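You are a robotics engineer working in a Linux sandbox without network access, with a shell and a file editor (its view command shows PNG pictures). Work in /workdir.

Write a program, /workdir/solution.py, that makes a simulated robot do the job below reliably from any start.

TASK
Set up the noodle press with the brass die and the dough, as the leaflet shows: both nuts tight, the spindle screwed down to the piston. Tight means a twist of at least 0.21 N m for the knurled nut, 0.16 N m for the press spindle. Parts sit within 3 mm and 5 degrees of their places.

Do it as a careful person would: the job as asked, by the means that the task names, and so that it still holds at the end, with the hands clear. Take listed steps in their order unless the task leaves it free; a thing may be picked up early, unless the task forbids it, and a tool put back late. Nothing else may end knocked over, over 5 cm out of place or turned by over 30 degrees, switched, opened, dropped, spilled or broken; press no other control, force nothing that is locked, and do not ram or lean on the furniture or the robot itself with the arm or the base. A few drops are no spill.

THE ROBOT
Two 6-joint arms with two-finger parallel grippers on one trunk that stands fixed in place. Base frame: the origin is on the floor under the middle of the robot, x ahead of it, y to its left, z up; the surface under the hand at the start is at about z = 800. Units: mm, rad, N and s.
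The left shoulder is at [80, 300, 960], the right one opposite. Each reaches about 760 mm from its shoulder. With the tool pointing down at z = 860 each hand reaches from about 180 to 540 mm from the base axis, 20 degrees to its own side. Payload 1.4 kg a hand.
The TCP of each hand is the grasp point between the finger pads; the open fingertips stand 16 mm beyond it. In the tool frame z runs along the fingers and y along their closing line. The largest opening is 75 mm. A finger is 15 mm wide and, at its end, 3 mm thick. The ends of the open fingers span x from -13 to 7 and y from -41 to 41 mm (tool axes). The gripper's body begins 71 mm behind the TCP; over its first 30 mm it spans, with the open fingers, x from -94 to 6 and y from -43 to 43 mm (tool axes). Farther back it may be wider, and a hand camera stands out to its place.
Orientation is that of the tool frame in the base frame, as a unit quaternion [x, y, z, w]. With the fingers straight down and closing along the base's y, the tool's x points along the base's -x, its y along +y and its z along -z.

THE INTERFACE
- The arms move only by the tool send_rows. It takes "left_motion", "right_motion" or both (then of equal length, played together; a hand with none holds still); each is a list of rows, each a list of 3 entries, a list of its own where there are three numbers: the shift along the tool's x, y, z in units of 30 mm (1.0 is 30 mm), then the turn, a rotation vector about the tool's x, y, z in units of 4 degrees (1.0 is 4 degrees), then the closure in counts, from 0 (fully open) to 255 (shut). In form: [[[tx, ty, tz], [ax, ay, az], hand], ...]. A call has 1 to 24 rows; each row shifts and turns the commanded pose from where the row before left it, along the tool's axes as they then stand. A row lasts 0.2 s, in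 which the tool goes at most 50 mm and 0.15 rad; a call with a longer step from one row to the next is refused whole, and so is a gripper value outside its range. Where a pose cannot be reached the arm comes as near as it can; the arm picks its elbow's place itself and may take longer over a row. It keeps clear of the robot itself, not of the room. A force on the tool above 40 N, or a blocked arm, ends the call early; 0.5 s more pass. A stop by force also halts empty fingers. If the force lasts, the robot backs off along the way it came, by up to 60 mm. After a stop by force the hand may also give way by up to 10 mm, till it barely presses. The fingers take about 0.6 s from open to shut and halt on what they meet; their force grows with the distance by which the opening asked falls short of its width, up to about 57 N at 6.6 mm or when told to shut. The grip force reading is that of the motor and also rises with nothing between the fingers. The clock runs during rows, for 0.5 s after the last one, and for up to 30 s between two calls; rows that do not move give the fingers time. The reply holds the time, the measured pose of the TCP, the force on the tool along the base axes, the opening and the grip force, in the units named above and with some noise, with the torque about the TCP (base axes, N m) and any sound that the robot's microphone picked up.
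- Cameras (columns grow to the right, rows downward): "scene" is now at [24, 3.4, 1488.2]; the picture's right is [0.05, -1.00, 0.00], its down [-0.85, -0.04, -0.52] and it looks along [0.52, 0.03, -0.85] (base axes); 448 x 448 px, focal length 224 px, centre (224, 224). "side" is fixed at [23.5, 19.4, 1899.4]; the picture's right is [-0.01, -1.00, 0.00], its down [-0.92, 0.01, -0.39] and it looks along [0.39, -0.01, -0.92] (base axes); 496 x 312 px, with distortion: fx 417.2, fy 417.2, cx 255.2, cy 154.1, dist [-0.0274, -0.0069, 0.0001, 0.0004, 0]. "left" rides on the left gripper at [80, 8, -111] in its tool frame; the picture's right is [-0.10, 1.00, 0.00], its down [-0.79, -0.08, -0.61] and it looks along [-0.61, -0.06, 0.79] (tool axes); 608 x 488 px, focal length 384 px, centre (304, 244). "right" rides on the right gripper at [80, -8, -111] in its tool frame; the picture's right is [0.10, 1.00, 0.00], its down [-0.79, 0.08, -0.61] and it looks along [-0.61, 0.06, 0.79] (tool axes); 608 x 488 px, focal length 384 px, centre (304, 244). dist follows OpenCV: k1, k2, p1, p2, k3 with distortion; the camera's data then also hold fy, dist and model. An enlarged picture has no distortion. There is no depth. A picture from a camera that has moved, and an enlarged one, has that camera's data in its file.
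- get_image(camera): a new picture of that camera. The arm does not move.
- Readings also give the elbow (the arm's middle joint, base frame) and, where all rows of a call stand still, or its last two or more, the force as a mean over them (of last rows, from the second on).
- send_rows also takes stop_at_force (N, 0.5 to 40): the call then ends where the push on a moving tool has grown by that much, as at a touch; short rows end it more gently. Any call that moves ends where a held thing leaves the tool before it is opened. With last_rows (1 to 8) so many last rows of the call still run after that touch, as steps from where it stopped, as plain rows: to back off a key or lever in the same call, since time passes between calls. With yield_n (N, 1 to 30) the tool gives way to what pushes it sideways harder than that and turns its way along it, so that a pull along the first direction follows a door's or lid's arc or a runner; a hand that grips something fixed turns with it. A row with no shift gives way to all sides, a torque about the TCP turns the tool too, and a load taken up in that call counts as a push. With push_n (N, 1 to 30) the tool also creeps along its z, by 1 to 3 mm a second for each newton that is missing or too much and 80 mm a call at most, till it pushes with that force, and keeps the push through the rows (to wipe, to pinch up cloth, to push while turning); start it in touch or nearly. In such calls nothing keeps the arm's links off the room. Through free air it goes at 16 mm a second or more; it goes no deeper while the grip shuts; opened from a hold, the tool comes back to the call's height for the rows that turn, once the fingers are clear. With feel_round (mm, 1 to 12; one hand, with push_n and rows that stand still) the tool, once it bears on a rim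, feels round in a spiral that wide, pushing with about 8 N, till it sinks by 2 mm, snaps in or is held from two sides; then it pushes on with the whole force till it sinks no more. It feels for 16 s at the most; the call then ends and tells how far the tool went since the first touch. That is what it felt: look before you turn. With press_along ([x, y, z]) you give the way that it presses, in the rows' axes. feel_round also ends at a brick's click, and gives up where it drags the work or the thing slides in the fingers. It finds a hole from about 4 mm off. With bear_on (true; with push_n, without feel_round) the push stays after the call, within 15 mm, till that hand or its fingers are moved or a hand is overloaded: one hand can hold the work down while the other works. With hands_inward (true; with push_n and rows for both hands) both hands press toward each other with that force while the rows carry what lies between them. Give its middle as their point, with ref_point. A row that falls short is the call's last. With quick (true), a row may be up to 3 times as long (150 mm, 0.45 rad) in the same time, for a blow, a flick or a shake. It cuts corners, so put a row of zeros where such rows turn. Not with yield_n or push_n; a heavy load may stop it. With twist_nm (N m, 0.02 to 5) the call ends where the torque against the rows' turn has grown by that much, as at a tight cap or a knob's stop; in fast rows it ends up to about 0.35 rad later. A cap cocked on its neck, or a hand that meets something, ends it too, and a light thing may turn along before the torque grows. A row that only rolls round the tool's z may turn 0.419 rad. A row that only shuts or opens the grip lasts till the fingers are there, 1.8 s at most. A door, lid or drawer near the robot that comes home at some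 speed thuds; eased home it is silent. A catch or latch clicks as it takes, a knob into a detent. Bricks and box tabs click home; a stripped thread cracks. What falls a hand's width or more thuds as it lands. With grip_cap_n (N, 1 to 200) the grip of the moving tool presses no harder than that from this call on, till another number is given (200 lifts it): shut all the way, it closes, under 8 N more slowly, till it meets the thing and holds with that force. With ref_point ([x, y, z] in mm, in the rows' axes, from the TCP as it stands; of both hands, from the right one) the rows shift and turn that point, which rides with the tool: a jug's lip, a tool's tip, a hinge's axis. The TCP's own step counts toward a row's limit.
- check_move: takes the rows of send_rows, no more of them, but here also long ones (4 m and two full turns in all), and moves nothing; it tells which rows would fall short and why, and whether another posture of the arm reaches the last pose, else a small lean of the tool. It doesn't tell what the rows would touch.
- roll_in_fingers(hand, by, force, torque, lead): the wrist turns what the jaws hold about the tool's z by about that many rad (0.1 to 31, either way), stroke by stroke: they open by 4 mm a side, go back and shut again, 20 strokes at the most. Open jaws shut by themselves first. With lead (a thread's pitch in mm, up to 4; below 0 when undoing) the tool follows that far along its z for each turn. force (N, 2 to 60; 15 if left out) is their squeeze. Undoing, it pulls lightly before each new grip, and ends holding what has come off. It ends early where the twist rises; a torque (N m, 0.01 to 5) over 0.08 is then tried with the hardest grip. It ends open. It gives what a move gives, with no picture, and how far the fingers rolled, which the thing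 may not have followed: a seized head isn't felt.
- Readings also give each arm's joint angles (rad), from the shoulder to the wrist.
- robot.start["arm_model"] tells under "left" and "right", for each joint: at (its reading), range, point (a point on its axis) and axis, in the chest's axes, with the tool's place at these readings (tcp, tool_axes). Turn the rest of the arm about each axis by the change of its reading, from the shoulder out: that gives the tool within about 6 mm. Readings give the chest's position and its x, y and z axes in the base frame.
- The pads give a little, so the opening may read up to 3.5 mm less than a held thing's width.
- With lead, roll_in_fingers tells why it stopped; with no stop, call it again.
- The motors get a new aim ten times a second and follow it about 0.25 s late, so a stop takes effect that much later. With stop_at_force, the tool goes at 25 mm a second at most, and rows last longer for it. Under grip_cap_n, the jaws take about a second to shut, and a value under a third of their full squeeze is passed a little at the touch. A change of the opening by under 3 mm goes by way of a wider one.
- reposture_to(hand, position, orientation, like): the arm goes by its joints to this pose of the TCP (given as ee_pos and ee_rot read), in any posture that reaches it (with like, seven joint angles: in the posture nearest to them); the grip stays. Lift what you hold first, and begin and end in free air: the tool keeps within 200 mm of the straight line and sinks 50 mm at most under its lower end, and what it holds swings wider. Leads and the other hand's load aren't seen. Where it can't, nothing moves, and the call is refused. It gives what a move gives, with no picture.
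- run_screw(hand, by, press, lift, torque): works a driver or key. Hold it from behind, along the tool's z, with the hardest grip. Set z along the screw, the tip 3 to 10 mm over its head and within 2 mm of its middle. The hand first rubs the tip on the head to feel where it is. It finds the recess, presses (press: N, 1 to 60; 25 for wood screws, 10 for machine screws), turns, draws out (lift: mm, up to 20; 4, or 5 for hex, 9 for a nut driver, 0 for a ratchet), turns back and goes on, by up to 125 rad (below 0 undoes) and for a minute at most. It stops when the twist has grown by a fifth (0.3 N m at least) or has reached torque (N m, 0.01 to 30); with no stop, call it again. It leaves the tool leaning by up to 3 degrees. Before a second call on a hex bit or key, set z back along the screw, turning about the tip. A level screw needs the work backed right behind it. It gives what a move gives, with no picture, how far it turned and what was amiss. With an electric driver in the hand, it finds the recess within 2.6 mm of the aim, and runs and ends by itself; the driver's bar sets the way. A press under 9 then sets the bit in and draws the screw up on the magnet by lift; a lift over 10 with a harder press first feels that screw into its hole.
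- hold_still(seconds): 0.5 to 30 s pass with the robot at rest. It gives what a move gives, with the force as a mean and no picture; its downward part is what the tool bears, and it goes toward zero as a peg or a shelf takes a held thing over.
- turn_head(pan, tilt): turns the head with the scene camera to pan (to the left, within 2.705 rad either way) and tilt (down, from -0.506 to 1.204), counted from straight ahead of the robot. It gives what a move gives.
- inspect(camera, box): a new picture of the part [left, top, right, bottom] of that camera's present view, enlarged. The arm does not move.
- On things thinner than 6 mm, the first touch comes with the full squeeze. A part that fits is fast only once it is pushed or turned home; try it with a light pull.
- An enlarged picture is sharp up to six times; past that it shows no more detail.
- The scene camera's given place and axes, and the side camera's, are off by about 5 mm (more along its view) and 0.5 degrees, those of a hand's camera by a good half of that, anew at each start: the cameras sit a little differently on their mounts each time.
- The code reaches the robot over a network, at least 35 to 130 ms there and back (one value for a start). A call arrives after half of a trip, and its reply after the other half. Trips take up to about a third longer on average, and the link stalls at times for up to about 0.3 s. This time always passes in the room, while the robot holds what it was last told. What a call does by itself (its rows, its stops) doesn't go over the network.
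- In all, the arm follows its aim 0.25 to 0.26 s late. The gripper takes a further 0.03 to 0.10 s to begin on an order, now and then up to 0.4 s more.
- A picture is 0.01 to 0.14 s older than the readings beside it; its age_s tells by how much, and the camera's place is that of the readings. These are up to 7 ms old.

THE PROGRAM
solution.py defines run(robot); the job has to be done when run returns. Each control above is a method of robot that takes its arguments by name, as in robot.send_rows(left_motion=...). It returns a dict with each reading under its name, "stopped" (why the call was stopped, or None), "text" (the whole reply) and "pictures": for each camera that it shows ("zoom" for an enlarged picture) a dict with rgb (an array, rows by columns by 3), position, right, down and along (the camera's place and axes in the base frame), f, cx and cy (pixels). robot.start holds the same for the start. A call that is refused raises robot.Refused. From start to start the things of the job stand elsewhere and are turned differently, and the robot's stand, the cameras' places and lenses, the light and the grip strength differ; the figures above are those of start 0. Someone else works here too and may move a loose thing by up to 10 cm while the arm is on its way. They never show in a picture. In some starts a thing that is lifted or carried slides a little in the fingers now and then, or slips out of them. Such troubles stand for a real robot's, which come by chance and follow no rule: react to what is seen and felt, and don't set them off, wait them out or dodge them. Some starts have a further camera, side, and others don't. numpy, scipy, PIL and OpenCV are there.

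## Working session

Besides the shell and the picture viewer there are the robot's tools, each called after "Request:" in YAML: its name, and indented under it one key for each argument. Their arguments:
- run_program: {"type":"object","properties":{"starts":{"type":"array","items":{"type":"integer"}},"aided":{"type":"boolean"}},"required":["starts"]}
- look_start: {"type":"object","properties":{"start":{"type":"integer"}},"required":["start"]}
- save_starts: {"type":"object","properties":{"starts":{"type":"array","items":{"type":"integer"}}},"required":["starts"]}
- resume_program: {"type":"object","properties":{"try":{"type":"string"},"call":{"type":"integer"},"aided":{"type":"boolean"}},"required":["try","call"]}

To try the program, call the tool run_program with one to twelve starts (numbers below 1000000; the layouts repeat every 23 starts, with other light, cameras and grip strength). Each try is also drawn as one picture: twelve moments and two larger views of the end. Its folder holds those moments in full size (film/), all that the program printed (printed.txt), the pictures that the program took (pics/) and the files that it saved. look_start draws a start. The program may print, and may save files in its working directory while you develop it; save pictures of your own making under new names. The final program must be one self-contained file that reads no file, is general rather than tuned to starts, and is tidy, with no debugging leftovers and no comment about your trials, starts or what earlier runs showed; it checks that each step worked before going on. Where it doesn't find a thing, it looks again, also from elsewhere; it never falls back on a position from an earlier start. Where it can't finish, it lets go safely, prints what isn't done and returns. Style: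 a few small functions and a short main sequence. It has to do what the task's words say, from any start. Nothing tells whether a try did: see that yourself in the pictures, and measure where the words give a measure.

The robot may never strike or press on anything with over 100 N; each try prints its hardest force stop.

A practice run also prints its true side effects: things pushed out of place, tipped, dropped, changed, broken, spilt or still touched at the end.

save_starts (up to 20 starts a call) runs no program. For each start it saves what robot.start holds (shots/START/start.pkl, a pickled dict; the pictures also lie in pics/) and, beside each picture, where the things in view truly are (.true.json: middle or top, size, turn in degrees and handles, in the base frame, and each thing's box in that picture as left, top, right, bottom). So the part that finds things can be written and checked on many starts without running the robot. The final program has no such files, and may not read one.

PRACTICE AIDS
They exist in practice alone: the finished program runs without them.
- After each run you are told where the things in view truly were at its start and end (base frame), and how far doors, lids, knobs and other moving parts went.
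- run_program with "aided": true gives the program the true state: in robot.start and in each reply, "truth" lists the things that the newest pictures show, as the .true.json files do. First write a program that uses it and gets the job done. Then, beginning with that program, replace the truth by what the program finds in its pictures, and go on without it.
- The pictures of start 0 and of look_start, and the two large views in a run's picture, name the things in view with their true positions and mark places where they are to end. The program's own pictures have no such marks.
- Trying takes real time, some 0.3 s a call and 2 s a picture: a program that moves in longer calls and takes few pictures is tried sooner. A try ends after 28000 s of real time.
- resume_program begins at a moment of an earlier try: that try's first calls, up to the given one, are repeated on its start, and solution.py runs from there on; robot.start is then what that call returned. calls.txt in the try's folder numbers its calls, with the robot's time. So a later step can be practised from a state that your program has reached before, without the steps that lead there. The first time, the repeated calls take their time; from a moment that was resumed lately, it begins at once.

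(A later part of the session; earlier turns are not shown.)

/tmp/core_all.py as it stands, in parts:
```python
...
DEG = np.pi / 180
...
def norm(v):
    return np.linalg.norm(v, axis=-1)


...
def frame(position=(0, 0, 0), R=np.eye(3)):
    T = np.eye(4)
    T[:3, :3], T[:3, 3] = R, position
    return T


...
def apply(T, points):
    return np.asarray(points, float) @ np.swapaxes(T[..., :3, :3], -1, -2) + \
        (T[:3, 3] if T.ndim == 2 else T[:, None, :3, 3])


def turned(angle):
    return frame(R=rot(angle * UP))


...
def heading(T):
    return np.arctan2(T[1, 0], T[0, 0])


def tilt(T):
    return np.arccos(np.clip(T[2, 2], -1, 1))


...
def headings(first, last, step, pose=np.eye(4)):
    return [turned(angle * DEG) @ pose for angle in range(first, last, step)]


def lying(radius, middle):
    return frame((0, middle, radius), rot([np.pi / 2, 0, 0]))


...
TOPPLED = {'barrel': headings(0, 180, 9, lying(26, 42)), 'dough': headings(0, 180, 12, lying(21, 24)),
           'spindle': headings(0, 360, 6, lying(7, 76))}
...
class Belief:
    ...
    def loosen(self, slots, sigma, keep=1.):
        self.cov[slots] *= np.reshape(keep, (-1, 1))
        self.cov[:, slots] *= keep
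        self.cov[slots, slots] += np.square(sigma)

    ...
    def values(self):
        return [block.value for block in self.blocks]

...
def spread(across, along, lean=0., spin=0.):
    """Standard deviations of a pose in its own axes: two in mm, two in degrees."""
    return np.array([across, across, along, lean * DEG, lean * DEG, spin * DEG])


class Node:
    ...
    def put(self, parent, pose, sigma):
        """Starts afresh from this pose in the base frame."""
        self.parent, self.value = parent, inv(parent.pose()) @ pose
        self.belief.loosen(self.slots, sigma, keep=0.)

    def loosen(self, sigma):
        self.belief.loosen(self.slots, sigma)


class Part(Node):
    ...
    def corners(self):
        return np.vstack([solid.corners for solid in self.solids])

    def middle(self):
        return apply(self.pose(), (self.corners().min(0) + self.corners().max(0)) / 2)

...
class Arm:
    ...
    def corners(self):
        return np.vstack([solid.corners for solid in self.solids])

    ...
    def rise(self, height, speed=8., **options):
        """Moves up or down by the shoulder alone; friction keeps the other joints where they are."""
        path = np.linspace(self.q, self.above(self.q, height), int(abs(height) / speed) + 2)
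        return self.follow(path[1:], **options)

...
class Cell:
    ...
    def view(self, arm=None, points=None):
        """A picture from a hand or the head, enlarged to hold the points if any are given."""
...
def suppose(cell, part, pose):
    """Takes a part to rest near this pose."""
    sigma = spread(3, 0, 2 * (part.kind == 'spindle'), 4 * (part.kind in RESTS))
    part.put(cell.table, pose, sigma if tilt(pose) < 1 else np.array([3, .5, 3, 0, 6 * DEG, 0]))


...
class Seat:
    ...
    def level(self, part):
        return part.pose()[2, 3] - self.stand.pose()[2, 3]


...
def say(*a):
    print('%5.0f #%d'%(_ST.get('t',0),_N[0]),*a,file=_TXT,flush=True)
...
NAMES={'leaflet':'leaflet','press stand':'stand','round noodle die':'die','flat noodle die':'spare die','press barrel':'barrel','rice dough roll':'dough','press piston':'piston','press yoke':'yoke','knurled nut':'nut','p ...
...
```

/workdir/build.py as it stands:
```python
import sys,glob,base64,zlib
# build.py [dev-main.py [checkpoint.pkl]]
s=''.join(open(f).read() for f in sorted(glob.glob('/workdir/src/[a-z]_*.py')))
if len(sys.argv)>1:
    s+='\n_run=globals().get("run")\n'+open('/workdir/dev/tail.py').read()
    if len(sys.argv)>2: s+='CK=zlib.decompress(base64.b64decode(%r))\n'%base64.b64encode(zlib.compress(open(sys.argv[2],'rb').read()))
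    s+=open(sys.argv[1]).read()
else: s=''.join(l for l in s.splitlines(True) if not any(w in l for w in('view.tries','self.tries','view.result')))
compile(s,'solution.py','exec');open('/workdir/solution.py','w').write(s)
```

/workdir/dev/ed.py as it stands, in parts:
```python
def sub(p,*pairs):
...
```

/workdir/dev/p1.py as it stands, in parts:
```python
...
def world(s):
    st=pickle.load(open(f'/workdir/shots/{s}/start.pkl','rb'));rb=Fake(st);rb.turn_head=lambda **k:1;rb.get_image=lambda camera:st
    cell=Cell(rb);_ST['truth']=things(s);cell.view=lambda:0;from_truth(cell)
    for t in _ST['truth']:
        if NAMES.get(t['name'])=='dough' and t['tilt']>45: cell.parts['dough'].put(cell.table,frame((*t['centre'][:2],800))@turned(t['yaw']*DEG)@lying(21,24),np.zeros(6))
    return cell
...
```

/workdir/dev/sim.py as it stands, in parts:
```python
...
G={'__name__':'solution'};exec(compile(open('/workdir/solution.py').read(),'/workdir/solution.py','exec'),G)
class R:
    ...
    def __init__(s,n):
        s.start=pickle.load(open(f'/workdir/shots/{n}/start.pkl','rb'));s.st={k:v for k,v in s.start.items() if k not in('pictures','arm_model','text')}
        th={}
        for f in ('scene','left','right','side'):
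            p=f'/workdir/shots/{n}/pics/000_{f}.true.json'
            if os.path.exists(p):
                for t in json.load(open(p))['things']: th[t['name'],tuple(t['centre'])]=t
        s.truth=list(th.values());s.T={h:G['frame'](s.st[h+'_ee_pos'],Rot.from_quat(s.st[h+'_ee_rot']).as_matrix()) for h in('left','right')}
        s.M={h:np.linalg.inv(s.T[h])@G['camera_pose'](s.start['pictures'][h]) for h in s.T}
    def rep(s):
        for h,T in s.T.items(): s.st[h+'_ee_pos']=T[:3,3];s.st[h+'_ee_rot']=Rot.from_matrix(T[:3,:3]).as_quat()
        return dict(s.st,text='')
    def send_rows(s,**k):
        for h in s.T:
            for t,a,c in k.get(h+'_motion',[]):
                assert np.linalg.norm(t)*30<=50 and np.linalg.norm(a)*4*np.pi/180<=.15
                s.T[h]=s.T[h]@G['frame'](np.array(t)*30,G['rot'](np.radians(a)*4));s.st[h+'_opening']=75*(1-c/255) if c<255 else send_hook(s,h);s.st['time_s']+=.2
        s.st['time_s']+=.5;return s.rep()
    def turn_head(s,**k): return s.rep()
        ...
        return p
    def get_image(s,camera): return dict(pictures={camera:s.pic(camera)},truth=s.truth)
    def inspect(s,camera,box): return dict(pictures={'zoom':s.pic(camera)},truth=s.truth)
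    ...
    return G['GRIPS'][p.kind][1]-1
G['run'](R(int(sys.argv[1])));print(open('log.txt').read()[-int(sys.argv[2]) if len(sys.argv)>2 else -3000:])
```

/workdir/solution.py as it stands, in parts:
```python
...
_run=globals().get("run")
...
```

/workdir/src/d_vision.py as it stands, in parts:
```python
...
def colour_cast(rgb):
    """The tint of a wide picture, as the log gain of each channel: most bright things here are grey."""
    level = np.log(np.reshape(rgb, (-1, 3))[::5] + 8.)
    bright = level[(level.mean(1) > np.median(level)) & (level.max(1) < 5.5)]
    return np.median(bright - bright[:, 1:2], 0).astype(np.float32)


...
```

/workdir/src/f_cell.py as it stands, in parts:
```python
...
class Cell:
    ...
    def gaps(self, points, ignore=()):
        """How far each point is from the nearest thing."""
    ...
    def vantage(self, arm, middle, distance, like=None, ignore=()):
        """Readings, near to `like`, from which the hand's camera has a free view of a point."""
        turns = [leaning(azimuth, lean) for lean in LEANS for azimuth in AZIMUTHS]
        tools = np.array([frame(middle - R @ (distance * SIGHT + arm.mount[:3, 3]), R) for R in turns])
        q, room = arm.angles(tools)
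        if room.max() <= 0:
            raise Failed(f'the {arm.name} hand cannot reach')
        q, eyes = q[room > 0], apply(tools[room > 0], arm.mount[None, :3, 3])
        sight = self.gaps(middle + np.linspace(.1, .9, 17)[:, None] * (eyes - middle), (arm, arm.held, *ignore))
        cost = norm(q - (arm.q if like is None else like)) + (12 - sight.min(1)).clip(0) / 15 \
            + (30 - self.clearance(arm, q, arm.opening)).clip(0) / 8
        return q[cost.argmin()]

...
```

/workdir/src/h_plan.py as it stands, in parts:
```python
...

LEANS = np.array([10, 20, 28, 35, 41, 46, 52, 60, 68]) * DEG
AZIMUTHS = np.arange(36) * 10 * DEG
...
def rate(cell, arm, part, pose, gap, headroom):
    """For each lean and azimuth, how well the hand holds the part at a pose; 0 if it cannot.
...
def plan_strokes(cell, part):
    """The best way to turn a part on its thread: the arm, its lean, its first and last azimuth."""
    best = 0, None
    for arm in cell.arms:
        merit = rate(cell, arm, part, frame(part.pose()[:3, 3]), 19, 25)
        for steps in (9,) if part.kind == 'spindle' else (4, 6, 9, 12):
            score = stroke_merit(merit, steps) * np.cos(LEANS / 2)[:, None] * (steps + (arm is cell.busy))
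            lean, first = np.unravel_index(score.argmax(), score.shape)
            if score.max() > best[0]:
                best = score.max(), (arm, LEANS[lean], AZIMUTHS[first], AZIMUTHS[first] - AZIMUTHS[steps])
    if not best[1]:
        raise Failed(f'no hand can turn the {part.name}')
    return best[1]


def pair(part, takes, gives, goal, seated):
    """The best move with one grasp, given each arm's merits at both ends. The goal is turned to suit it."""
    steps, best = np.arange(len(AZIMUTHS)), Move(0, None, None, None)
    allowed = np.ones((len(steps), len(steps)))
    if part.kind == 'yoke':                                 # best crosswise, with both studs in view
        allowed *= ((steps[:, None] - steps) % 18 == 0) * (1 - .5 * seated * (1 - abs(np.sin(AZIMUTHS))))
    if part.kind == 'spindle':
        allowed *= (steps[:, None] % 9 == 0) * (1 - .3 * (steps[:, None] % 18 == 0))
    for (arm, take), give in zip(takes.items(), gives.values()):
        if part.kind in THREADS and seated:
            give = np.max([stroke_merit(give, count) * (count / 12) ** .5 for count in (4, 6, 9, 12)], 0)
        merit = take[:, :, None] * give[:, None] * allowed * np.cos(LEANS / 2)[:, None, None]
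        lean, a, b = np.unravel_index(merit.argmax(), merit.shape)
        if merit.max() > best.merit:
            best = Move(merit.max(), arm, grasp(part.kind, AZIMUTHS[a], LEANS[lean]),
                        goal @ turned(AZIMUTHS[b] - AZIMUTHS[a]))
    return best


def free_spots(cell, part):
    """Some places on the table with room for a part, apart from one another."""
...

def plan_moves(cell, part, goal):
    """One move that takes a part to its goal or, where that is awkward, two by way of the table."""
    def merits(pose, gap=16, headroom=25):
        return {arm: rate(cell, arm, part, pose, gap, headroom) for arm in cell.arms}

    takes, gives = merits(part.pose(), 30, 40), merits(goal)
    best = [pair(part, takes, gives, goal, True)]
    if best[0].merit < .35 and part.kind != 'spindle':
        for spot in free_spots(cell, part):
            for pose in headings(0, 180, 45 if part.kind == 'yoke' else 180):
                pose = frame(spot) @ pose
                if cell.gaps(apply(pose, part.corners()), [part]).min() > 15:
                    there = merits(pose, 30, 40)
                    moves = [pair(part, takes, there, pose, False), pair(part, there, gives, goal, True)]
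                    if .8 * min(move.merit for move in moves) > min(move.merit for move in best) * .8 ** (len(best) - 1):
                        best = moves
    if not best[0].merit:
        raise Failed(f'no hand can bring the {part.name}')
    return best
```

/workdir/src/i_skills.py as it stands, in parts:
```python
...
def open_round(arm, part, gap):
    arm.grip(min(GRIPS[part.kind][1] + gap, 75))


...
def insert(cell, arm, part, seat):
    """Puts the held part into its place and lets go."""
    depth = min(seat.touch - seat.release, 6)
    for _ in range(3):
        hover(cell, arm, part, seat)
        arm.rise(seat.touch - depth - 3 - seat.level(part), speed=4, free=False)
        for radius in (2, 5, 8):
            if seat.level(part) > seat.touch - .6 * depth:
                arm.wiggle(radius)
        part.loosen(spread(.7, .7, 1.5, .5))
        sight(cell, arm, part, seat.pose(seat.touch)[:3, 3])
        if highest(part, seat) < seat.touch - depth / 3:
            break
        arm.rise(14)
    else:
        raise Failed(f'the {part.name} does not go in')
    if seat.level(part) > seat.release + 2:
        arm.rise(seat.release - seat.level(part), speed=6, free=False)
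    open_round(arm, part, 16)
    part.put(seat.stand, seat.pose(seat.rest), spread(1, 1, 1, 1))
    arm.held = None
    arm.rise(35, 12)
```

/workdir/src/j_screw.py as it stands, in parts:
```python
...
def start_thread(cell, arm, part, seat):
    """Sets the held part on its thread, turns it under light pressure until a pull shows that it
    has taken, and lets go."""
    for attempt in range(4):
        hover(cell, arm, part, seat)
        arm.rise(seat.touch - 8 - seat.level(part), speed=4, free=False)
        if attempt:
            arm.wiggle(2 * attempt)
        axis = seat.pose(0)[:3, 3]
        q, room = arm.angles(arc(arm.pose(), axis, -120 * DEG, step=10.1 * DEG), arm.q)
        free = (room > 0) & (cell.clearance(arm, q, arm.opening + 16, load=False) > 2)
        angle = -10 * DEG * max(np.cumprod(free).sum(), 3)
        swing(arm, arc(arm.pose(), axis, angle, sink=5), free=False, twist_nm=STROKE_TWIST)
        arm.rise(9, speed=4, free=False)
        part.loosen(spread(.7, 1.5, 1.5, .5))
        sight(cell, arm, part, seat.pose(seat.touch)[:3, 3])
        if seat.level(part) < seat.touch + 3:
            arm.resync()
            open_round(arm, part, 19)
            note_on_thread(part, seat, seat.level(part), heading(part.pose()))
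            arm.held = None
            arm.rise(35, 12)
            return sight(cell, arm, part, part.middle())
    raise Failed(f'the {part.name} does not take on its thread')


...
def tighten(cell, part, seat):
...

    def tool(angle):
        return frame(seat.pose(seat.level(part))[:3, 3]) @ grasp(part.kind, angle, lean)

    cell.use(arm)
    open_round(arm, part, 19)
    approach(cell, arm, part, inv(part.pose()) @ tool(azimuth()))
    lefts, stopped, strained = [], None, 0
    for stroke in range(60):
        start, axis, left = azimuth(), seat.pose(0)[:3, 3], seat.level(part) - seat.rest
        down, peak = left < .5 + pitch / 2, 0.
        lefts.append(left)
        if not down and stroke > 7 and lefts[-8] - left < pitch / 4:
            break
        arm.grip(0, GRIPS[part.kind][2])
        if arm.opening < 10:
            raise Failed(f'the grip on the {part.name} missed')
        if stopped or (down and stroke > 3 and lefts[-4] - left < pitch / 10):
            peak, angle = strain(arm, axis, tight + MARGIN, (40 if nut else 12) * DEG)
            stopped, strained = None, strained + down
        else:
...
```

```bash
cd /workdir/dev; cat > e5.py <<'E'
from ed import sub
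sub('/workdir/src/h_plan.py',
("LEANS = np.array([10, 20, 28, 35, 41, 46, 52, 60, 68]) * DEG","LEANS = np.array([10, 20, 28, 35, 41, 46, 52, 60, 68, 100, 125]) * DEG    # the last for what has toppled"),
("else (4, 6, 9, 12):","else range(3, 13):"),
("for count in (4, 6, 9, 12)], 0)","for count in range(2, 13)], 0)"),
(("def plan_moves(","    if not best[0].merit:"),'''def relay_poses(cell, part):
    """Poses on the table where a part could be set down to be gripped anew."""
    if tilt(part.pose()) > 1:
        rests = headings(0, 360, 90, TOPPLED[part.kind][0])
    else:
        rests = headings(0, 180 * (part.kind != 'spindle'), 45 if part.kind == 'yoke' else 180)
    poses = [frame(spot) @ rest for spot in free_spots(cell, part) for rest in rests]
    return [pose for pose in poses if cell.gaps(apply(pose, part.corners()), [part]).min() > 15]


def plan_moves(cell, part, goal):
    """One move that takes a part to its goal or, where that is awkward, two by way of the table."""
    def merits(pose, gap=30, headroom=40):
        return {arm: rate(cell, arm, part, pose, gap, headroom) for arm in cell.arms}

    def worth(moves):
        return min(move.merit for move in moves) * .6 ** len(moves)

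    takes, gives = merits(part.pose()), merits(goal, RELEASE, 25)
    best = [pair(part, takes, gives, goal, True)]
    for pose in relay_poses(cell, part) if best[0].merit < .35 else ():
        there = merits(pose)
        best = max(best, [pair(part, takes, there, pose, False), pair(part, there, gives, goal, True)], key=worth)
'''),
("\nMove = ","RELEASE = 12                            # by so much the fingers open to let go of a part\n\nMove = "),
)
sub('/workdir/src/i_skills.py',("    open_round(arm, part, 16)\n","    open_round(arm, part, RELEASE)\n"))
sub('/workdir/src/f_cell.py',("for lean in LEANS for azimuth in AZIMUTHS]","for lean in LEANS[:-2] for azimuth in AZIMUTHS]"))
sub('/workdir/src/j_screw.py',
("    for stroke in range(60):","    window = int(4 * np.pi / (first - last))            # strokes in two turns\n    for stroke in range(4 * window + 10):"),
("stroke > 7 and lefts[-8] - left < pitch / 4","stroke >= window and lefts[-window - 1] - left < pitch / 2"),
("arm.opening + 16, load=False) > 2)","arm.opening + RELEASE, load=False) > 2)"))
E
cat ed.py; python3 e5.py; sed -i "s/turned(t\['yaw'\]\*DEG)@lying/turned(t['yaw']%180*DEG)@lying/" p1.py; (python3 p1.py 5 10 1 | grep -v PRINT &  python3 p1.py 15 7 9| grep -v PRINT; wait)
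```

```text
def sub(p,*pairs):
    p='/workdir/'+p;s=open(p).read()
    for a,b in pairs:
        if isinstance(a,tuple):
            i=s.index(a[0]);j=s.index(a[1],i) if a[1] else len(s);s=s[:i]+b+s[j:]
        else:
            assert a in s,(p,a);s=s.replace(a,b)
    open(p,'w').write(s)
15 die 71r28 bar 98r20 FAIL pis 93l41 yok 91r28 nut 95r35(r35,120) sec 76r41(r41,90) spi 80r60(r41,90) 16s
7 die 99l10+71r28 bar 89l52 dou 89l52 pis 97r28 yok 85r46 nut 63r46(r46,60) sec 93r41(r41,120) spi 77r52(r52,90) 19s
9 die 97l28+71r28 bar 97r28 dou 98r20 pis 98r20 yok 96r28 nut 85r46(r41,120) sec 91r28(r35,120) spi 81r41(r41,90) 21s
5 die 71l28 bar 95l35 dou 95l35 pis 95l35 yok 80l41 FAIL(r60,40) sec 82l35(r46,120) spi 71r60(l60,90) 17s
10 die 14l46 bar 93l41 dou 92l46 pis 93r41 yok 85r46 nut 65r46(r52,90) sec 76l46(l46,90) spi 71r68(l68,90) 21s
1 die 63l28 bar 98l20 dou 79r52 pis 97l28 yok 90l28 nut 99r10+81l41(l35,90) sec 95l35(l28,120) spi 61r60(l41,90) 19sTraceback (most recent call last):
  File "/workdir/dev/e5.py", line 2, in <module>
    sub('/workdir/src/h_plan.py',
    ~~~^^^^^^^^^^^^^^^^^^^^^^^^^^
    ("LEANS = np.array([10, 20, 28, 35, 41, 46, 52, 60, 68]) * DEG","LEANS = np.array([10, 20, 28, 35, 41, 46, 52, 60, 68, 100, 125]) * DEG    # the last for what has toppled"),
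    ^^^^^^^^^^^^^^^^^^^^^^^^^^^^^^^^^^^^^^^^^^^^^^^^^^^^^^^^^^^^^^^^^^^^^^^^^^^^^^^^^^^^^^^^^^^^^^^^^^^^^^^^^^^^^^^^^^^^^^^^^^^^^^^^^^^^^^^^^^^^^^^^^^^^^^^^^^^^^^^^^^^^^^^^^^^^^
    ...<26 lines>...
    ("\nMove = ","RELEASE = 12                            # by so much the fingers open to let go of a part\n\nMove = "),
    ^^^^^^^^^^^^^^^^^^^^^^^^^^^^^^^^^^^^^^^^^^^^^^^^^^^^^^^^^^^^^^^^^^^^^^^^^^^^^^^^^^^^^^^^^^^^^^^^^^^^^^^^^^^^^^^^^^^^^
    )
    ^
  File "/workdir/dev/ed.py", line 2, in sub
    p='/workdir/'+p;s=open(p).read()
                      ~~~~^^^
FileNotFoundError: [Errno 2] No such file or directory: '/workdir//workdir/src/h_plan.py'
```

```bash
cd /workdir/dev; sed -i "s#'/workdir/src#'src#" e5.py; python3 e5.py && (python3 p1.py 5 10 1 | grep -v PRINT &  python3 p1.py 15 7 9| grep -v PRINT; wait)
```

```text
5 die 71l28 bar 95l35 dou 95l35 pis 95l35 yok 80l41 nut 32l46(r60,40) sec 89l41(r46,120) spi 75r68(l60,90) 19s
10 die 24l46 bar 93l41 dou 92l46 pis 93r41 yok 85r46 nut 70r46(r60,110) sec 76l46(l60,110) spi 71r68(l68,90) 17s
1 die 63l28 bar 98l20 dou 79r52 pis 97l28 yok 90l28 nut 99r10+88l46(l41,110) sec 95l35(l28,120) spi 70r60(l41,90) 17s
15 die 71r28 bar 98r20 dou 46l125+82l68 pis 93l41 yok 91r28 nut 95r35(r35,120) sec 76r41(r41,110) spi 82r60(r41,90) 22s
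7 die 99l10+71r28 bar 89l52 dou 89l52 pis 97r28 yok 85r46 nut 63r46(l68,50) sec 93r41(r41,120) spi 79r60(r52,90) 17s
9 die 97l28+71r28 bar 97r28 dou 98r20 pis 98r20 yok 96r28 nut 89r41(r41,110) sec 91r28(r35,120) spi 86r52(r41,90) 17s
```

```bash
cd /workdir/dev; python3 - <<'E'
from ed import sub
sub('dev/sim.py',
("        s.st['time_s']+=.5;return s.rep()","""        s.st['time_s']+=.5;s.st['stopped']=None
        for h in s.T: s.st[h+'_ft_torque']=[0,0,1.]
        if 'twist_nm' in k and TIGHT and TIGHT[-1][1].level(TIGHT[-1][0])<TIGHT[-1][1].rest and not CELL[-1].busy.held: s.st['stopped']='twist'
        r=s.rep();s.st['stopped']=None;return r"""),
("G['run'](R(","""TIGHT=[];_t=G['tighten']
def tg(c,p,s): TIGHT.append((p,s));_t(c,p,s);TIGHT.clear()
G['tighten']=tg
def loc(cell,view,part):
    if not cell.parts['stand'].known:
        G['from_truth'](cell)
        for t in cell.robot.truth:
            if 'dough roll' in t['name'] and t['tilt']>45: cell.parts['dough'].put(cell.table,G['frame']((*t['centre'][:2],800))@G['turned'](t['yaw']%180*G['DEG'])@G['lying'](21,24),np.zeros(6))
    return part.known
G['locate']=loc
_st=G['swing']
def sw(arm,poses,**k):
    r=_st(arm,poses,**k)
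    if arm.held and 'twist_nm' in k: arm.rise(-9)
    return r
G['swing']=sw
G['run'](R("""),
("s.st={k:v","s.start.pop('truth',0);s.st={k:v"),
("def get_image(s,camera): return dict(","def get_image(s,camera): return dict(s.rep(),"),
)
E
cd ..; python3 build.py dev/m8.py; time python3 dev/sim.py 15 10 >/dev/null; grep -v -E '  fit|line_up|lower|grip|level|swing' /tmp/simrun/log.txt | tail -60 | cut -c1-170
```

```text
    4 #6 CHECKPOINT die_6
   11 #18 SURVEY 0s unknown []
   11 #18 Traceback (most recent call last):
  File "/workdir/solution.py", line 1740, in run
    try: dev(Spy(robot))
         ~~~^^^^^^^^^^^^
  File "/workdir/solution.py", line 1792, in dev
    def dev(robot): _run(robot)
                    ~~~~^^^^^^^
  File "/workdir/solution.py", line 1647, in run
    if not persist(cell, lambda: install(cell, cell.parts[name])):
           ~~~~~~~^^^^^^^^^^^^^^^^^^^^^^^^^^^^^^^^^^^^^^^^^^^^^^^
  File "/workdir/solution.py", line 1630, in persist
    step()
    ~~~~^^
  File "/workdir/solution.py", line 1647, in <lambda>
    if not persist(cell, lambda: install(cell, cell.parts[name])):
                                 ~~~~~~~^^^^^^^^^^^^^^^^^^^^^^^^
  File "/workdir/solution.py", line 1764, in g
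    r=f(*a,**k)
  File "/workdir/solution.py", line 1605, in install
    survey(cell)
    ~~~~~~^^^^^^
  File "/workdir/solution.py", line 1790, in survey
    try: _survey(cell)
         ~~~~~~~^^^^^^
  File "/workdir/solution.py", line 1140, in survey
    if not locate(cell, cell.view() if name == 'leaflet' else view, part) and part.kind not in SEATS:
           ~~~~~~^^^^^^^^^^^^^^^^^^^^^^^^^^^^^^^^^^^^^^^^^^^^^^^^^^^^^^^^
  File "/workdir/dev/sim.py", line 54, in loc
    for t in cell.robot.truth:
             ^^^^^^^^^^^^^^^^
TypeError: 'function' object is not iterable

   11 #18 PRINT EXC
numpy/_core/fromnumeric.py:3860: RuntimeWarning: Mean of empty slice.
  return _methods._mean(a, axis=axis, dtype=dtype,
numpy/_core/_methods.py:136: RuntimeWarning: invalid value encountered in divide
  ret = um.true_divide(

real	0m2.033s
user	0m1.692s
sys	0m0.119s
```

```bash
cd /workdir/dev; python3 - <<'E'
from ed import sub
sub('dev/sim.py',("for t in cell.robot.truth:","for t in G['_ST']['truth']:"))
sub('src/d_vision.py',("    return np.median(bright - bright[:, 1:2], 0).astype(np.float32)","    return np.median(np.r_[bright - bright[:, 1:2], np.zeros((100, 3))], 0).astype(np.float32)"))
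E
cd ..; python3 build.py dev/m8.py; time python3 dev/sim.py 15 10 >/dev/null; grep -v -E '  fit|line_up|lower|grip|level|swing|CHECK|TRUTH|SURVEY' /tmp/simrun/log.txt | tail -60 | cut -c1-170
```

```text
   11 #19 PLAN die 0.71 right 28 
   42 #49 PLACE die True [ 0.  0. 79.] tilt 0.0
   42 #49 DONE die [ 0.  0. 79.] tilt 0.0
   42 #59 PLAN barrel 0.98 right 20 
   72 #88 PLACE barrel True [ 0.  0. 88.] tilt 0.0
   72 #88 DONE barrel [ 0.  0. 88.] tilt 0.0
   72 #98 PLAN dough 0.46 left 125 0.83 left 68 [380. 164. 821.]
   99 #119 PLAN dough 0.83 left 68 
  122 #142 PLACE dough True [ 0.  0. 88.] tilt 0.0
  122 #142 DONE dough [ 0.  0. 88.] tilt 0.0
  126 #153 PLAN piston 0.94 left 41 
  150 #181 PLACE piston True [  0.   0. 136.] tilt 0.0
  150 #181 DONE piston [  0.   0. 136.] tilt 0.0
  150 #191 PLAN yoke 0.92 right 28 
  177 #219 PLACE yoke True [  0.    0.  174.3] tilt 0.0
  177 #219 DONE yoke [  0.    0.  174.3] tilt 0.0
  177 #229 PLAN nut 0.95 right 35 
  204 #258 STROKES right [ 28.  90. -30.]
  221 #266 STOP twist
  227 #274 STRAIN 1.00 after -1 28.5
  229 #276 DONE nut [  0.    0.  176.7] tilt 0.0
  231 #287 PLAN second nut 0.77 right 41 
  259 #316 STROKES right [ 35.  70. -20.]
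  275 #324 STOP twist
  280 #332 STRAIN 1.00 after -2 28.5
  283 #334 DONE second nut [  0.    0.  176.7] tilt 0.0
  286 #345 PLAN spindle 0.83 right 60 
  314 #374 STROKES right [ 41.  70. -20.]
  399 #431 STOP twist
  405 #439 STRAIN 1.00 after -1 55.0
  407 #441 DONE spindle [  0.    0.  168.4] tilt 0.0
real	1m0.012s
user	0m53.115s
sys	0m0.657s
```

```bash
cd /workdir; cat > dev/m9.py <<'E'
_sv=survey
def survey(cell):
    try: _sv(cell)
    except Failed as e: say('SURVEY FAILED',e)
    cell.view();T=_ST.get('truth',[]);bad=[]
    if not _ST['mo']: pickle.dump(T,open('truth.pkl','wb'))
    for p in cell.parts.values():
        if p.parent not in (None,cell.table): continue
        ts=[t for t in T if NAMES.get(t['name'])==p.kind and t['foot_top_z'][0]<850]
        if p.kind=='nut':
            o=cell.parts['second nut' if p.name=='nut' else 'nut']
            if o.parent is cell.table: ts=[t for t in ts if norm(o.middle()[:2]-t['centre'][:2])>15]
        if not ts: continue
        t=min(ts,key=lambda t:norm(p.middle()[:2]-t['centre'][:2]));err=norm(p.middle()[:2]-t['centre'][:2])
        dy=(heading(p.pose())/DEG-t['yaw']+90)%180-90 if p.kind in('stand','yoke','spindle','leaflet') else 0
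        if not p.known or err>(35 if p.kind=='leaflet' else 20) or abs(dy)>10 or (tilt(p.pose())>1)!=(t.get('tilt',0)>45):
            say('FIX',p.name,p.known,err.round(),round(dy),t['centre']);cell.absent.discard(p.kind)
            P=frame((*t['centre'][:2],t['foot_top_z'][0]))
            suppose(cell,p,P@(turned(t['yaw']*DEG) if t.get('tilt',0)<45 else turned(t['yaw']%180*DEG)@lying(21,24)));p.loosen(spread(4,0))
def dev(robot): _run(robot)
E
python3 build.py dev/m9.py; python3 dev/sim.py 3 10 >/dev/null; grep -v -E '  fit|line_up|lower|grip|level|swing|CHECK|TRUTH|SURVEY' /tmp/simrun/log.txt | tail -5 | cut -c1-170
```

```text
  258 #334 PLAN spindle 0.87 right 60 
  286 #363 STROKES right [ 41.  80. -10.]
  372 #420 STOP twist
  378 #428 STRAIN 1.00 after -1 55.0
  380 #430 DONE spindle [ -0.   -0.  168.2] tilt 0.0
```

Request:
run_program:
  starts: [23,25,27,28,30,32,33,34,36,38]
  aided: true

```text
start 23: the program ran to its end; ended at 2620 s after 1237 calls; force stops 0; side effects: none; picture: runs/022_start23/film.png
truly, at the start (base frame, mm): press stand middle [435.0, 19.0, 895.0], turned 149.0 degrees; round noodle die middle [303.0, 348.0, 810.0], turned 173.0 degrees; press barrel middle [490.0, 199.0, 842.0], turned 77.0 degrees; rice dough roll middle [548.0, 399.0, 824.0], turned -88.0 degrees; press piston middle [277.0, 82.0, 817.0], turned 92.0 degrees; press yoke middle [499.0, -337.0, 809.0], turned 4.0 degrees; knurled nut middle [575.0, -213.0, 808.0], turned 35.0 degrees; knurled nut middle [271.0, -23.0, 808.0], turned -75.0 degrees; press spindle middle [470.0, -188.0, 854.0], turned -99.0 degrees; dough board middle [410.0, 310.0, 804.0], turned -86.0 degrees; spindle block middle [470.0, -188.0, 822.0], turned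 -114.0 degrees; flat noodle die middle [300.0, 205.0, 810.0], turned -90.0 degrees; steel bowl middle [540.0, -545.0, 830.0], turned 90.0 degrees; leaflet middle [699.0, 147.0, 933.0], turned -90.0 degrees; tea towel middle [650.0, 568.0, 803.0]; round chopping block middle [420.0, -710.0, 825.0], turned 90.0 degrees
truly, at the end (base frame, mm): press stand middle [435.0, 19.0, 895.0], turned 149.0 degrees; round noodle die middle [435.0, 19.0, 889.0], turned -137.0 degrees; press barrel middle [435.0, 18.0, 931.0], turned 54.0 degrees; rice dough roll middle [437.0, 18.0, 913.0], turned -18.0 degrees; press piston middle [435.0, 19.0, 954.0], turned 59.0 degrees; press yoke middle [434.0, 19.0, 984.0], turned -31.0 degrees; knurled nut middle [493.0, -16.0, 991.0], turned 8.0 degrees; knurled nut middle [377.0, 55.0, 991.0], turned -140.0 degrees; press spindle middle [327.0, -281.0, 807.0], turned -163.0 degrees; flat noodle die middle [300.0, 205.0, 810.0], turned -90.0 degrees; dough board middle [410.0, 310.0, 804.0], turned -86.0 degrees; spindle block middle [468.0, -184.0, 822.0], turned -114.0 degrees; steel bowl middle [540.0, -545.0, 830.0], turned 90.0 degrees
truly, parts that move: shiny gas stove cartridge lid turns from 0 (shut) to 105 (open) degrees: -0 at the start, -0 to -0 on the way, -0 at the end
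trouble: the die is not where it was
trouble: the die does not go in
trouble: the die does not go in
trouble: the die is not seated
trouble: the left hand was stopped on its way
trouble: the dough slipped out
trouble: the spindle or the stand is not where it was
trouble: the grip on the spindle missed
trouble: the spindle is not where it was
trouble: the grip on the spindle missed
trouble: the spindle is not where it was
trouble: the spindle is not where it was
not done: spindle

start 25: the program ran to its end; ended at 1633 s after 838 calls; force stops 3, the hardest at 43 N; side effects: none; picture: runs/022_start25/film.png
truly, at the start (base frame, mm): press stand middle [447.0, -24.0, 895.0], turned -110.0 degrees; round noodle die middle [316.0, 290.0, 810.0], turned -86.0 degrees; press barrel middle [300.0, 125.0, 842.0], turned 11.0 degrees; rice dough roll middle [511.0, 278.0, 824.0], turned 124.0 degrees; press piston middle [509.0, 196.0, 817.0], turned 141.0 degrees; press yoke middle [265.0, -19.0, 809.0], turned -85.0 degrees; knurled nut middle [291.0, -157.0, 808.0], turned -92.0 degrees; knurled nut middle [436.0, -303.0, 808.0], turned -118.0 degrees; press spindle middle [470.0, -205.0, 854.0], turned -87.0 degrees; dough board middle [410.0, 310.0, 804.0], turned -86.0 degrees; spindle block middle [469.0, -205.0, 822.0], turned -102.0 degrees; flat noodle die middle [300.0, 205.0, 810.0], turned -90.0 degrees; steel bowl middle [540.0, -545.0, 830.0], turned 90.0 degrees; leaflet middle [696.0, 112.0, 933.0], turned -85.0 degrees; tea towel middle [650.0, 568.0, 803.0]; round chopping block middle [420.0, -710.0, 825.0], turned 90.0 degrees
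truly, at the end (base frame, mm): press stand middle [448.0, -24.0, 895.0], turned -110.0 degrees; round noodle die middle [448.0, -24.0, 889.0], turned -101.0 degrees; press barrel middle [448.0, -24.0, 931.0], turned 20.0 degrees; rice dough roll middle [450.0, -24.0, 913.0], turned 72.0 degrees; press piston middle [449.0, -24.0, 954.0], turned 88.0 degrees; press yoke middle [448.0, -24.0, 984.0], turned -111.0 degrees; knurled nut middle [471.0, 40.0, 991.0], turned -35.0 degrees; knurled nut middle [424.0, -88.0, 991.0], turned -102.0 degrees; press spindle middle [341.0, 66.0, 807.0], turned -180.0 degrees; flat noodle die middle [312.0, 200.0, 810.0], turned -93.0 degrees; dough board middle [410.0, 310.0, 804.0], turned -86.0 degrees; spindle block middle [466.0, -206.0, 822.0], turned -102.0 degrees; steel bowl middle [540.0, -545.0, 830.0], turned 90.0 degrees
trouble: the grip on the die missed
trouble: the grip on the spindle missed
trouble: the grip on the spindle missed
trouble: no hand can bring the spindle
trouble: no hand can bring the spindle
trouble: no hand can bring the spindle
trouble: no hand can bring the spindle
not done: spindle

start 27: the program ran to its end; ended at 2244 s after 1024 calls; force stops 0; side effects: none; picture: runs/022_start27/film.png
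truly, at the start (base frame, mm): press stand middle [437.0, -30.0, 895.0], turned -105.0 degrees; round noodle die middle [353.0, 343.0, 810.0], turned -136.0 degrees; press barrel middle [584.0, 105.0, 842.0], turned 63.0 degrees; rice dough roll middle [461.0, 224.0, 832.0], turned -88.0 degrees; press piston middle [520.0, 356.0, 817.0], turned -31.0 degrees; press yoke middle [346.0, -308.0, 809.0], turned 81.0 degrees; knurled nut middle [390.0, -186.0, 808.0], turned 68.0 degrees; knurled nut middle [288.0, 83.0, 808.0], turned -48.0 degrees; press spindle middle [630.0, -157.0, 854.0], turned -84.0 degrees; flat noodle die middle [350.0, 205.0, 810.0], turned -90.0 degrees; dough board middle [445.0, 197.0, 804.0], turned -75.0 degrees; spindle block middle [630.0, -157.0, 822.0], turned -99.0 degrees; steel bowl middle [590.0, -545.0, 830.0], turned 90.0 degrees; leaflet middle [761.0, 136.0, 933.0], turned -83.0 degrees; tea towel middle [700.0, 568.0, 803.0]; round chopping block middle [470.0, -710.0, 825.0], turned 90.0 degrees
truly, at the end (base frame, mm): press stand middle [437.0, -30.0, 895.0], turned -106.0 degrees; round noodle die middle [437.0, -30.0, 889.0], turned 176.0 degrees; press barrel middle [436.0, -30.0, 931.0], turned -20.0 degrees; rice dough roll middle [437.0, -30.0, 913.0], turned -142.0 degrees; press yoke middle [437.0, -30.0, 984.0], turned 75.0 degrees; knurled nut middle [419.0, -95.0, 991.0], turned 14.0 degrees; knurled nut middle [455.0, 36.0, 991.0], turned 13.0 degrees; press spindle middle [437.0, -30.0, 1015.0], turned 8.0 degrees; flat noodle die middle [350.0, 205.0, 810.0], turned -90.0 degrees; dough board middle [445.0, 197.0, 804.0], turned -75.0 degrees
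truly, parts that move: shiny gas stove cartridge lid turns from 0 (shut) to 105 (open) degrees: -0 at the start, -0 to -0 on the way, -0 at the end
trouble: the die is not seated
trouble: the die is not seated
trouble: the yoke is not seated

start 28: the program ran to its end; ended at 2205 s after 1147 calls; force stops 0; side effects: none; picture: runs/022_start28/film.png
truly, at the start (base frame, mm): press stand middle [506.0, 7.0, 895.0], turned 176.0 degrees; round noodle die middle [317.0, 431.0, 810.0], turned 70.0 degrees; press barrel middle [494.0, 245.0, 842.0], turned 99.0 degrees; rice dough roll middle [539.0, 343.0, 824.0], turned -87.0 degrees; press piston middle [277.0, 163.0, 817.0], turned -54.0 degrees; press yoke middle [342.0, -250.0, 809.0], turned -38.0 degrees; knurled nut middle [398.0, -105.0, 808.0], turned -111.0 degrees; knurled nut middle [335.0, -97.0, 808.0], turned -175.0 degrees; press spindle middle [541.0, -156.0, 854.0], turned -80.0 degrees; flat noodle die middle [350.0, 255.0, 810.0], turned -90.0 degrees; dough board middle [460.0, 360.0, 804.0], turned -86.0 degrees; spindle block middle [541.0, -156.0, 822.0], turned -95.0 degrees; steel bowl middle [590.0, -495.0, 830.0], turned 90.0 degrees; leaflet middle [726.0, 195.0, 933.0], turned -92.0 degrees; round chopping block middle [470.0, -660.0, 825.0], turned 90.0 degrees; chilli powder jar lid middle [650.0, -665.0, 864.0], turned 110.0 degrees
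truly, at the end (base frame, mm): press stand middle [506.0, 7.0, 895.0], turned 176.0 degrees; round noodle die middle [505.0, 7.0, 889.0], turned -34.0 degrees; press barrel middle [505.0, 7.0, 931.0], turned 54.0 degrees; rice dough roll middle [504.0, 7.0, 913.0], turned -141.0 degrees; press piston middle [504.0, 8.0, 954.0], turned -7.0 degrees; press yoke middle [505.0, 7.0, 984.0], turned -4.0 degrees; knurled nut middle [573.0, 2.0, 991.0], turned 159.0 degrees; knurled nut middle [438.0, 12.0, 991.0], turned -120.0 degrees; press spindle middle [422.0, -78.0, 812.0], turned -94.0 degrees; flat noodle die middle [350.0, 255.0, 810.0], turned -90.0 degrees; dough board middle [460.0, 360.0, 804.0], turned -86.0 degrees; spindle block middle [539.0, -157.0, 822.0], turned -95.0 degrees; steel bowl middle [590.0, -495.0, 830.0], turned 90.0 degrees; round chopping block middle [470.0, -660.0, 825.0], turned 90.0 degrees
trouble: the barrel is not where it was
trouble: the barrel is not seated
trouble: the grip on the spindle missed
trouble: no hand can bring the spindle
trouble: no hand can bring the spindle
trouble: no hand can bring the spindle
trouble: no hand can bring the spindle
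trouble: no hand can bring the spindle
not done: spindle

start 30: the program ran to its end; ended at 352 s after 171 calls; force stops 0; side effects: none; picture: runs/022_start30/film.png
truly, at the start (base frame, mm): press stand middle [527.0, -120.0, 895.0], turned 20.0 degrees; round noodle die middle [440.0, 293.0, 810.0], turned 18.0 degrees; press barrel middle [426.0, 208.0, 842.0], turned -100.0 degrees; rice dough roll middle [639.0, 80.0, 824.0], turned -105.0 degrees; press piston middle [505.0, 60.0, 817.0], turned 152.0 degrees; press yoke middle [501.0, -339.0, 809.0], turned 97.0 degrees; knurled nut middle [369.0, -109.0, 808.0], turned 8.0 degrees; knurled nut middle [377.0, -412.0, 808.0], turned -133.0 degrees; press spindle middle [649.0, -366.0, 854.0], turned -103.0 degrees; dough board middle [510.0, 160.0, 804.0], turned -86.0 degrees; flat noodle die middle [400.0, 55.0, 810.0], turned -90.0 degrees; round chopping block middle [520.0, -860.0, 825.0], turned 90.0 degrees; steel bowl middle [640.0, -695.0, 830.0], turned 90.0 degrees; tea towel middle [750.0, 418.0, 803.0]; spindle block middle [649.0, -366.0, 822.0], turned -118.0 degrees
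truly, at the end (base frame, mm): press stand middle [527.0, -120.0, 895.0], turned 20.0 degrees; round noodle die middle [200.0, 16.0, 56.0], turned -135.0 degrees; press barrel middle [426.0, 208.0, 842.0], turned -100.0 degrees; rice dough roll middle [639.0, 80.0, 824.0], turned -105.0 degrees; press piston middle [505.0, 60.0, 817.0], turned 152.0 degrees; press yoke middle [501.0, -339.0, 809.0], turned 97.0 degrees; knurled nut middle [369.0, -109.0, 808.0], turned 8.0 degrees; knurled nut middle [377.0, -412.0, 808.0], turned -133.0 degrees; press spindle middle [649.0, -366.0, 854.0], turned -103.0 degrees; dough board middle [510.0, 160.0, 804.0], turned -86.0 degrees; flat noodle die middle [400.0, 55.0, 810.0], turned -90.0 degrees; spindle block middle [649.0, -366.0, 822.0], turned -118.0 degrees
trouble: the die does not go in
trouble: no hand can bring the die
trouble: no hand can bring the die
trouble: no hand can bring the die
trouble: no hand can bring the die
trouble: no hand can bring the die
not done: die, barrel, dough, piston, yoke, nut, second nut, spindle

start 32: the program ran to its end; ended at 1911 s after 874 calls; force stops 0; side effects: none; picture: runs/022_start32/film.png
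truly, at the start (base frame, mm): press stand middle [442.0, -144.0, 895.0], turned 176.0 degrees; round noodle die middle [596.0, 187.0, 810.0], turned -95.0 degrees; press barrel middle [472.0, 68.0, 842.0], turned 125.0 degrees; rice dough roll middle [274.0, 106.0, 824.0], turned 123.0 degrees; press piston middle [395.0, -17.0, 817.0], turned 28.0 degrees; press yoke middle [352.0, -414.0, 809.0], turned -159.0 degrees; knurled nut middle [611.0, -308.0, 808.0], turned -134.0 degrees; knurled nut middle [286.0, -280.0, 808.0], turned 54.0 degrees; press spindle middle [498.0, -316.0, 854.0], turned -91.0 degrees; spindle block middle [498.0, -316.0, 822.0], turned -106.0 degrees; dough board middle [460.0, 210.0, 804.0], turned -86.0 degrees; flat noodle die middle [350.0, 105.0, 810.0], turned -90.0 degrees; tea towel middle [700.0, 468.0, 803.0]; steel bowl middle [590.0, -645.0, 830.0], turned 90.0 degrees
truly, at the end (base frame, mm): press stand middle [440.0, -144.0, 895.0], turned 175.0 degrees; round noodle die middle [440.0, -144.0, 889.0], turned -171.0 degrees; press barrel middle [440.0, -145.0, 931.0], turned 111.0 degrees; rice dough roll middle [440.0, -146.0, 913.0], turned 119.0 degrees; press piston middle [440.0, -144.0, 954.0], turned 21.0 degrees; press yoke middle [440.0, -144.0, 984.0], turned -5.0 degrees; knurled nut middle [508.0, -150.0, 991.0], turned -176.0 degrees; knurled nut middle [373.0, -138.0, 991.0], turned 150.0 degrees; press spindle middle [440.0, -144.0, 1015.0], turned -21.0 degrees; flat noodle die middle [350.0, 105.0, 810.0], turned -90.0 degrees; dough board middle [460.0, 210.0, 804.0], turned -86.0 degrees; spindle block middle [497.0, -316.0, 822.0], turned -106.0 degrees
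truly, parts that move: shiny gas stove cartridge lid turns from 0 (shut) to 105 (open) degrees: -0 at the start, -0 to -0 on the way, -0 at the end
trouble: the piston is not seated

start 33: the program ran to its end; ended at 2008 s after 952 calls; force stops 0; side effects: none; picture: runs/022_start33/film.png
truly, at the start (base frame, mm): press stand middle [556.0, -4.0, 895.0], turned -81.0 degrees; round noodle die middle [350.0, 364.0, 810.0], turned 67.0 degrees; press barrel middle [477.0, 145.0, 842.0], turned -96.0 degrees; rice dough roll middle [576.0, 213.0, 824.0], turned 39.0 degrees; press piston middle [406.0, 134.0, 817.0], turned 91.0 degrees; press yoke middle [426.0, -250.0, 809.0], turned -71.0 degrees; knurled nut middle [342.0, -8.0, 808.0], turned -37.0 degrees; knurled nut middle [407.0, 67.0, 808.0], turned -55.0 degrees; press spindle middle [612.0, -190.0, 854.0], turned -72.0 degrees; flat noodle die middle [400.0, 205.0, 810.0], turned -90.0 degrees; dough board middle [510.0, 310.0, 804.0], turned -86.0 degrees; spindle block middle [612.0, -190.0, 822.0], turned -87.0 degrees; steel bowl middle [640.0, -545.0, 830.0], turned 90.0 degrees; round chopping block middle [520.0, -710.0, 825.0], turned 90.0 degrees; leaflet middle [809.0, 134.0, 933.0], turned -103.0 degrees
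truly, at the end (base frame, mm): press stand middle [556.0, -5.0, 895.0], turned -82.0 degrees; round noodle die middle [556.0, -5.0, 889.0], turned -2.0 degrees; press barrel middle [557.0, -5.0, 931.0], turned -117.0 degrees; rice dough roll middle [557.0, -7.0, 913.0], turned -21.0 degrees; press piston middle [557.0, -6.0, 954.0], turned 112.0 degrees; press yoke middle [556.0, -4.0, 984.0], turned -82.0 degrees; knurled nut middle [566.0, -72.0, 991.0], turned -86.0 degrees; knurled nut middle [546.0, 63.0, 991.0], turned -105.0 degrees; press spindle middle [556.0, -4.0, 1015.0], turned -11.0 degrees; flat noodle die middle [400.0, 205.0, 810.0], turned -90.0 degrees; dough board middle [510.0, 310.0, 804.0], turned -86.0 degrees
truly, parts that move: shiny gas stove cartridge lid turns from 0 (shut) to 105 (open) degrees: -0 at the start, -0 to -0 on the way, -0 at the end
trouble: the right hand cannot reach

start 34: the program ran to its end; ended at 384 s after 287 calls; force stops 0; side effects: none; picture: runs/022_start34/film.png
truly, at the start (base frame, mm): press stand middle [464.0, -74.0, 895.0], turned 114.0 degrees; round noodle die middle [225.0, 18.0, 810.0], turned 152.0 degrees; press barrel middle [506.0, 157.0, 842.0], turned 28.0 degrees; rice dough roll middle [285.0, 299.0, 824.0], turned 51.0 degrees; press piston middle [328.0, -50.0, 817.0], turned 8.0 degrees; press yoke middle [310.0, -342.0, 809.0], turned 39.0 degrees; knurled nut middle [369.0, 91.0, 808.0], turned -5.0 degrees; knurled nut middle [311.0, -171.0, 808.0], turned -157.0 degrees; press spindle middle [556.0, -274.0, 854.0], turned -66.0 degrees; dough board middle [410.0, 210.0, 804.0], turned -86.0 degrees; spindle block middle [556.0, -274.0, 822.0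], turned -81.0 degrees; flat noodle die middle [300.0, 105.0, 810.0], turned -90.0 degrees; tea towel middle [650.0, 468.0, 803.0]; steel bowl middle [540.0, -645.0, 830.0], turned 90.0 degrees; leaflet middle [683.0, 2.0, 933.0], turned -93.0 degrees
truly, at the end (base frame, mm): press stand middle [464.0, -74.0, 895.0], turned 114.0 degrees; round noodle die middle [464.0, -73.0, 889.0], turned -40.0 degrees; press barrel middle [464.0, -74.0, 931.0], turned -8.0 degrees; rice dough roll middle [285.0, 299.0, 824.0], turned 51.0 degrees; press piston middle [328.0, -50.0, 817.0], turned 8.0 degrees; press yoke middle [310.0, -342.0, 809.0], turned 39.0 degrees; knurled nut middle [369.0, 91.0, 808.0], turned -5.0 degrees; knurled nut middle [311.0, -171.0, 808.0], turned -157.0 degrees; press spindle middle [556.0, -274.0, 854.0], turned -66.0 degrees; dough board middle [410.0, 210.0, 804.0], turned -86.0 degrees; flat noodle die middle [300.0, 105.0, 810.0], turned -90.0 degrees; tea towel middle [650.0, 468.0, 803.0]
trouble: it found no way there; nothing moved
trouble: it found no way there; nothing moved
trouble: it found no way there; nothing moved
trouble: it found no way there; nothing moved
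trouble: it found no way there; nothing moved
trouble: it found no way there; nothing moved
trouble: it found no way there; nothing moved
trouble: it found no way there; nothing moved
trouble: it found no way there; nothing moved
trouble: it found no way there; nothing moved
trouble: it found no way there; nothing moved
trouble: it found no way there; nothing moved
not done: dough, piston, yoke, nut, second nut, spindle
trouble: it found no way there; nothing moved
trouble: it found no way there; nothing moved
trouble: it found no way there; nothing moved
trouble: it found no way there; nothing moved
trouble: it found no way there; nothing moved
trouble: it found no way there; nothing moved
trouble: it found no way there; nothing moved
trouble: it found no way there; nothing moved
trouble: it found no way there; nothing moved
trouble: it found no way there; nothing moved
trouble: it found no way there; nothing moved
trouble: it found no way there; nothing moved

start 36: the program ran to its end; ended at 1775 s after 919 calls; force stops 0; side effects: none; picture: runs/022_start36/film.png
truly, at the start (base frame, mm): press stand middle [401.0, -53.0, 895.0], turned 92.0 degrees; round noodle die middle [555.0, 236.0, 810.0], turned 151.0 degrees; press barrel middle [468.0, -220.0, 842.0], turned 3.0 degrees; rice dough roll middle [293.0, 203.0, 824.0], turned -82.0 degrees; press piston middle [520.0, -104.0, 817.0], turned 90.0 degrees; press yoke middle [382.0, -279.0, 809.0], turned -87.0 degrees; knurled nut middle [297.0, -252.0, 808.0], turned 75.0 degrees; knurled nut middle [460.0, -297.0, 808.0], turned -51.0 degrees; press spindle middle [572.0, -304.0, 854.0], turned -64.0 degrees; dough board middle [460.0, 210.0, 804.0], turned -86.0 degrees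; spindle block middle [572.0, -304.0, 822.0], turned -79.0 degrees; flat noodle die middle [350.0, 105.0, 810.0], turned -90.0 degrees; tea towel middle [700.0, 468.0, 803.0]; steel bowl middle [590.0, -645.0, 830.0], turned 90.0 degrees; leaflet middle [712.0, 26.0, 933.0], turned -91.0 degrees
truly, at the end (base frame, mm): press stand middle [401.0, -53.0, 895.0], turned 92.0 degrees; round noodle die middle [401.0, -53.0, 889.0], turned 41.0 degrees; press barrel middle [400.0, -53.0, 931.0], turned -4.0 degrees; rice dough roll middle [400.0, -51.0, 913.0], turned 152.0 degrees; press piston middle [399.0, -53.0, 954.0], turned 82.0 degrees; press yoke middle [401.0, -53.0, 984.0], turned -88.0 degrees; knurled nut middle [398.0, 15.0, 991.0], turned 114.0 degrees; knurled nut middle [404.0, -121.0, 991.0], turned -37.0 degrees; press spindle middle [610.0, -73.0, 817.0], turned 155.0 degrees; flat noodle die middle [350.0, 105.0, 810.0], turned -90.0 degrees; dough board middle [460.0, 210.0, 804.0], turned -86.0 degrees; spindle block middle [569.0, -303.0, 822.0], turned -79.0 degrees
truly, parts that move: shiny gas stove cartridge lid turns from 0 (shut) to 105 (open) degrees: -0 at the start, -0 to -0 on the way, -0 at the end
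trouble: the barrel does not go in
trouble: the spindle or the stand is not where it was
trouble: no hand can bring the spindle
trouble: no hand can bring the spindle
trouble: no hand can bring the spindle
trouble: no hand can bring the spindle
trouble: no hand can bring the spindle
not done: spindle

start 38: the simulator could not run this start; take another
```

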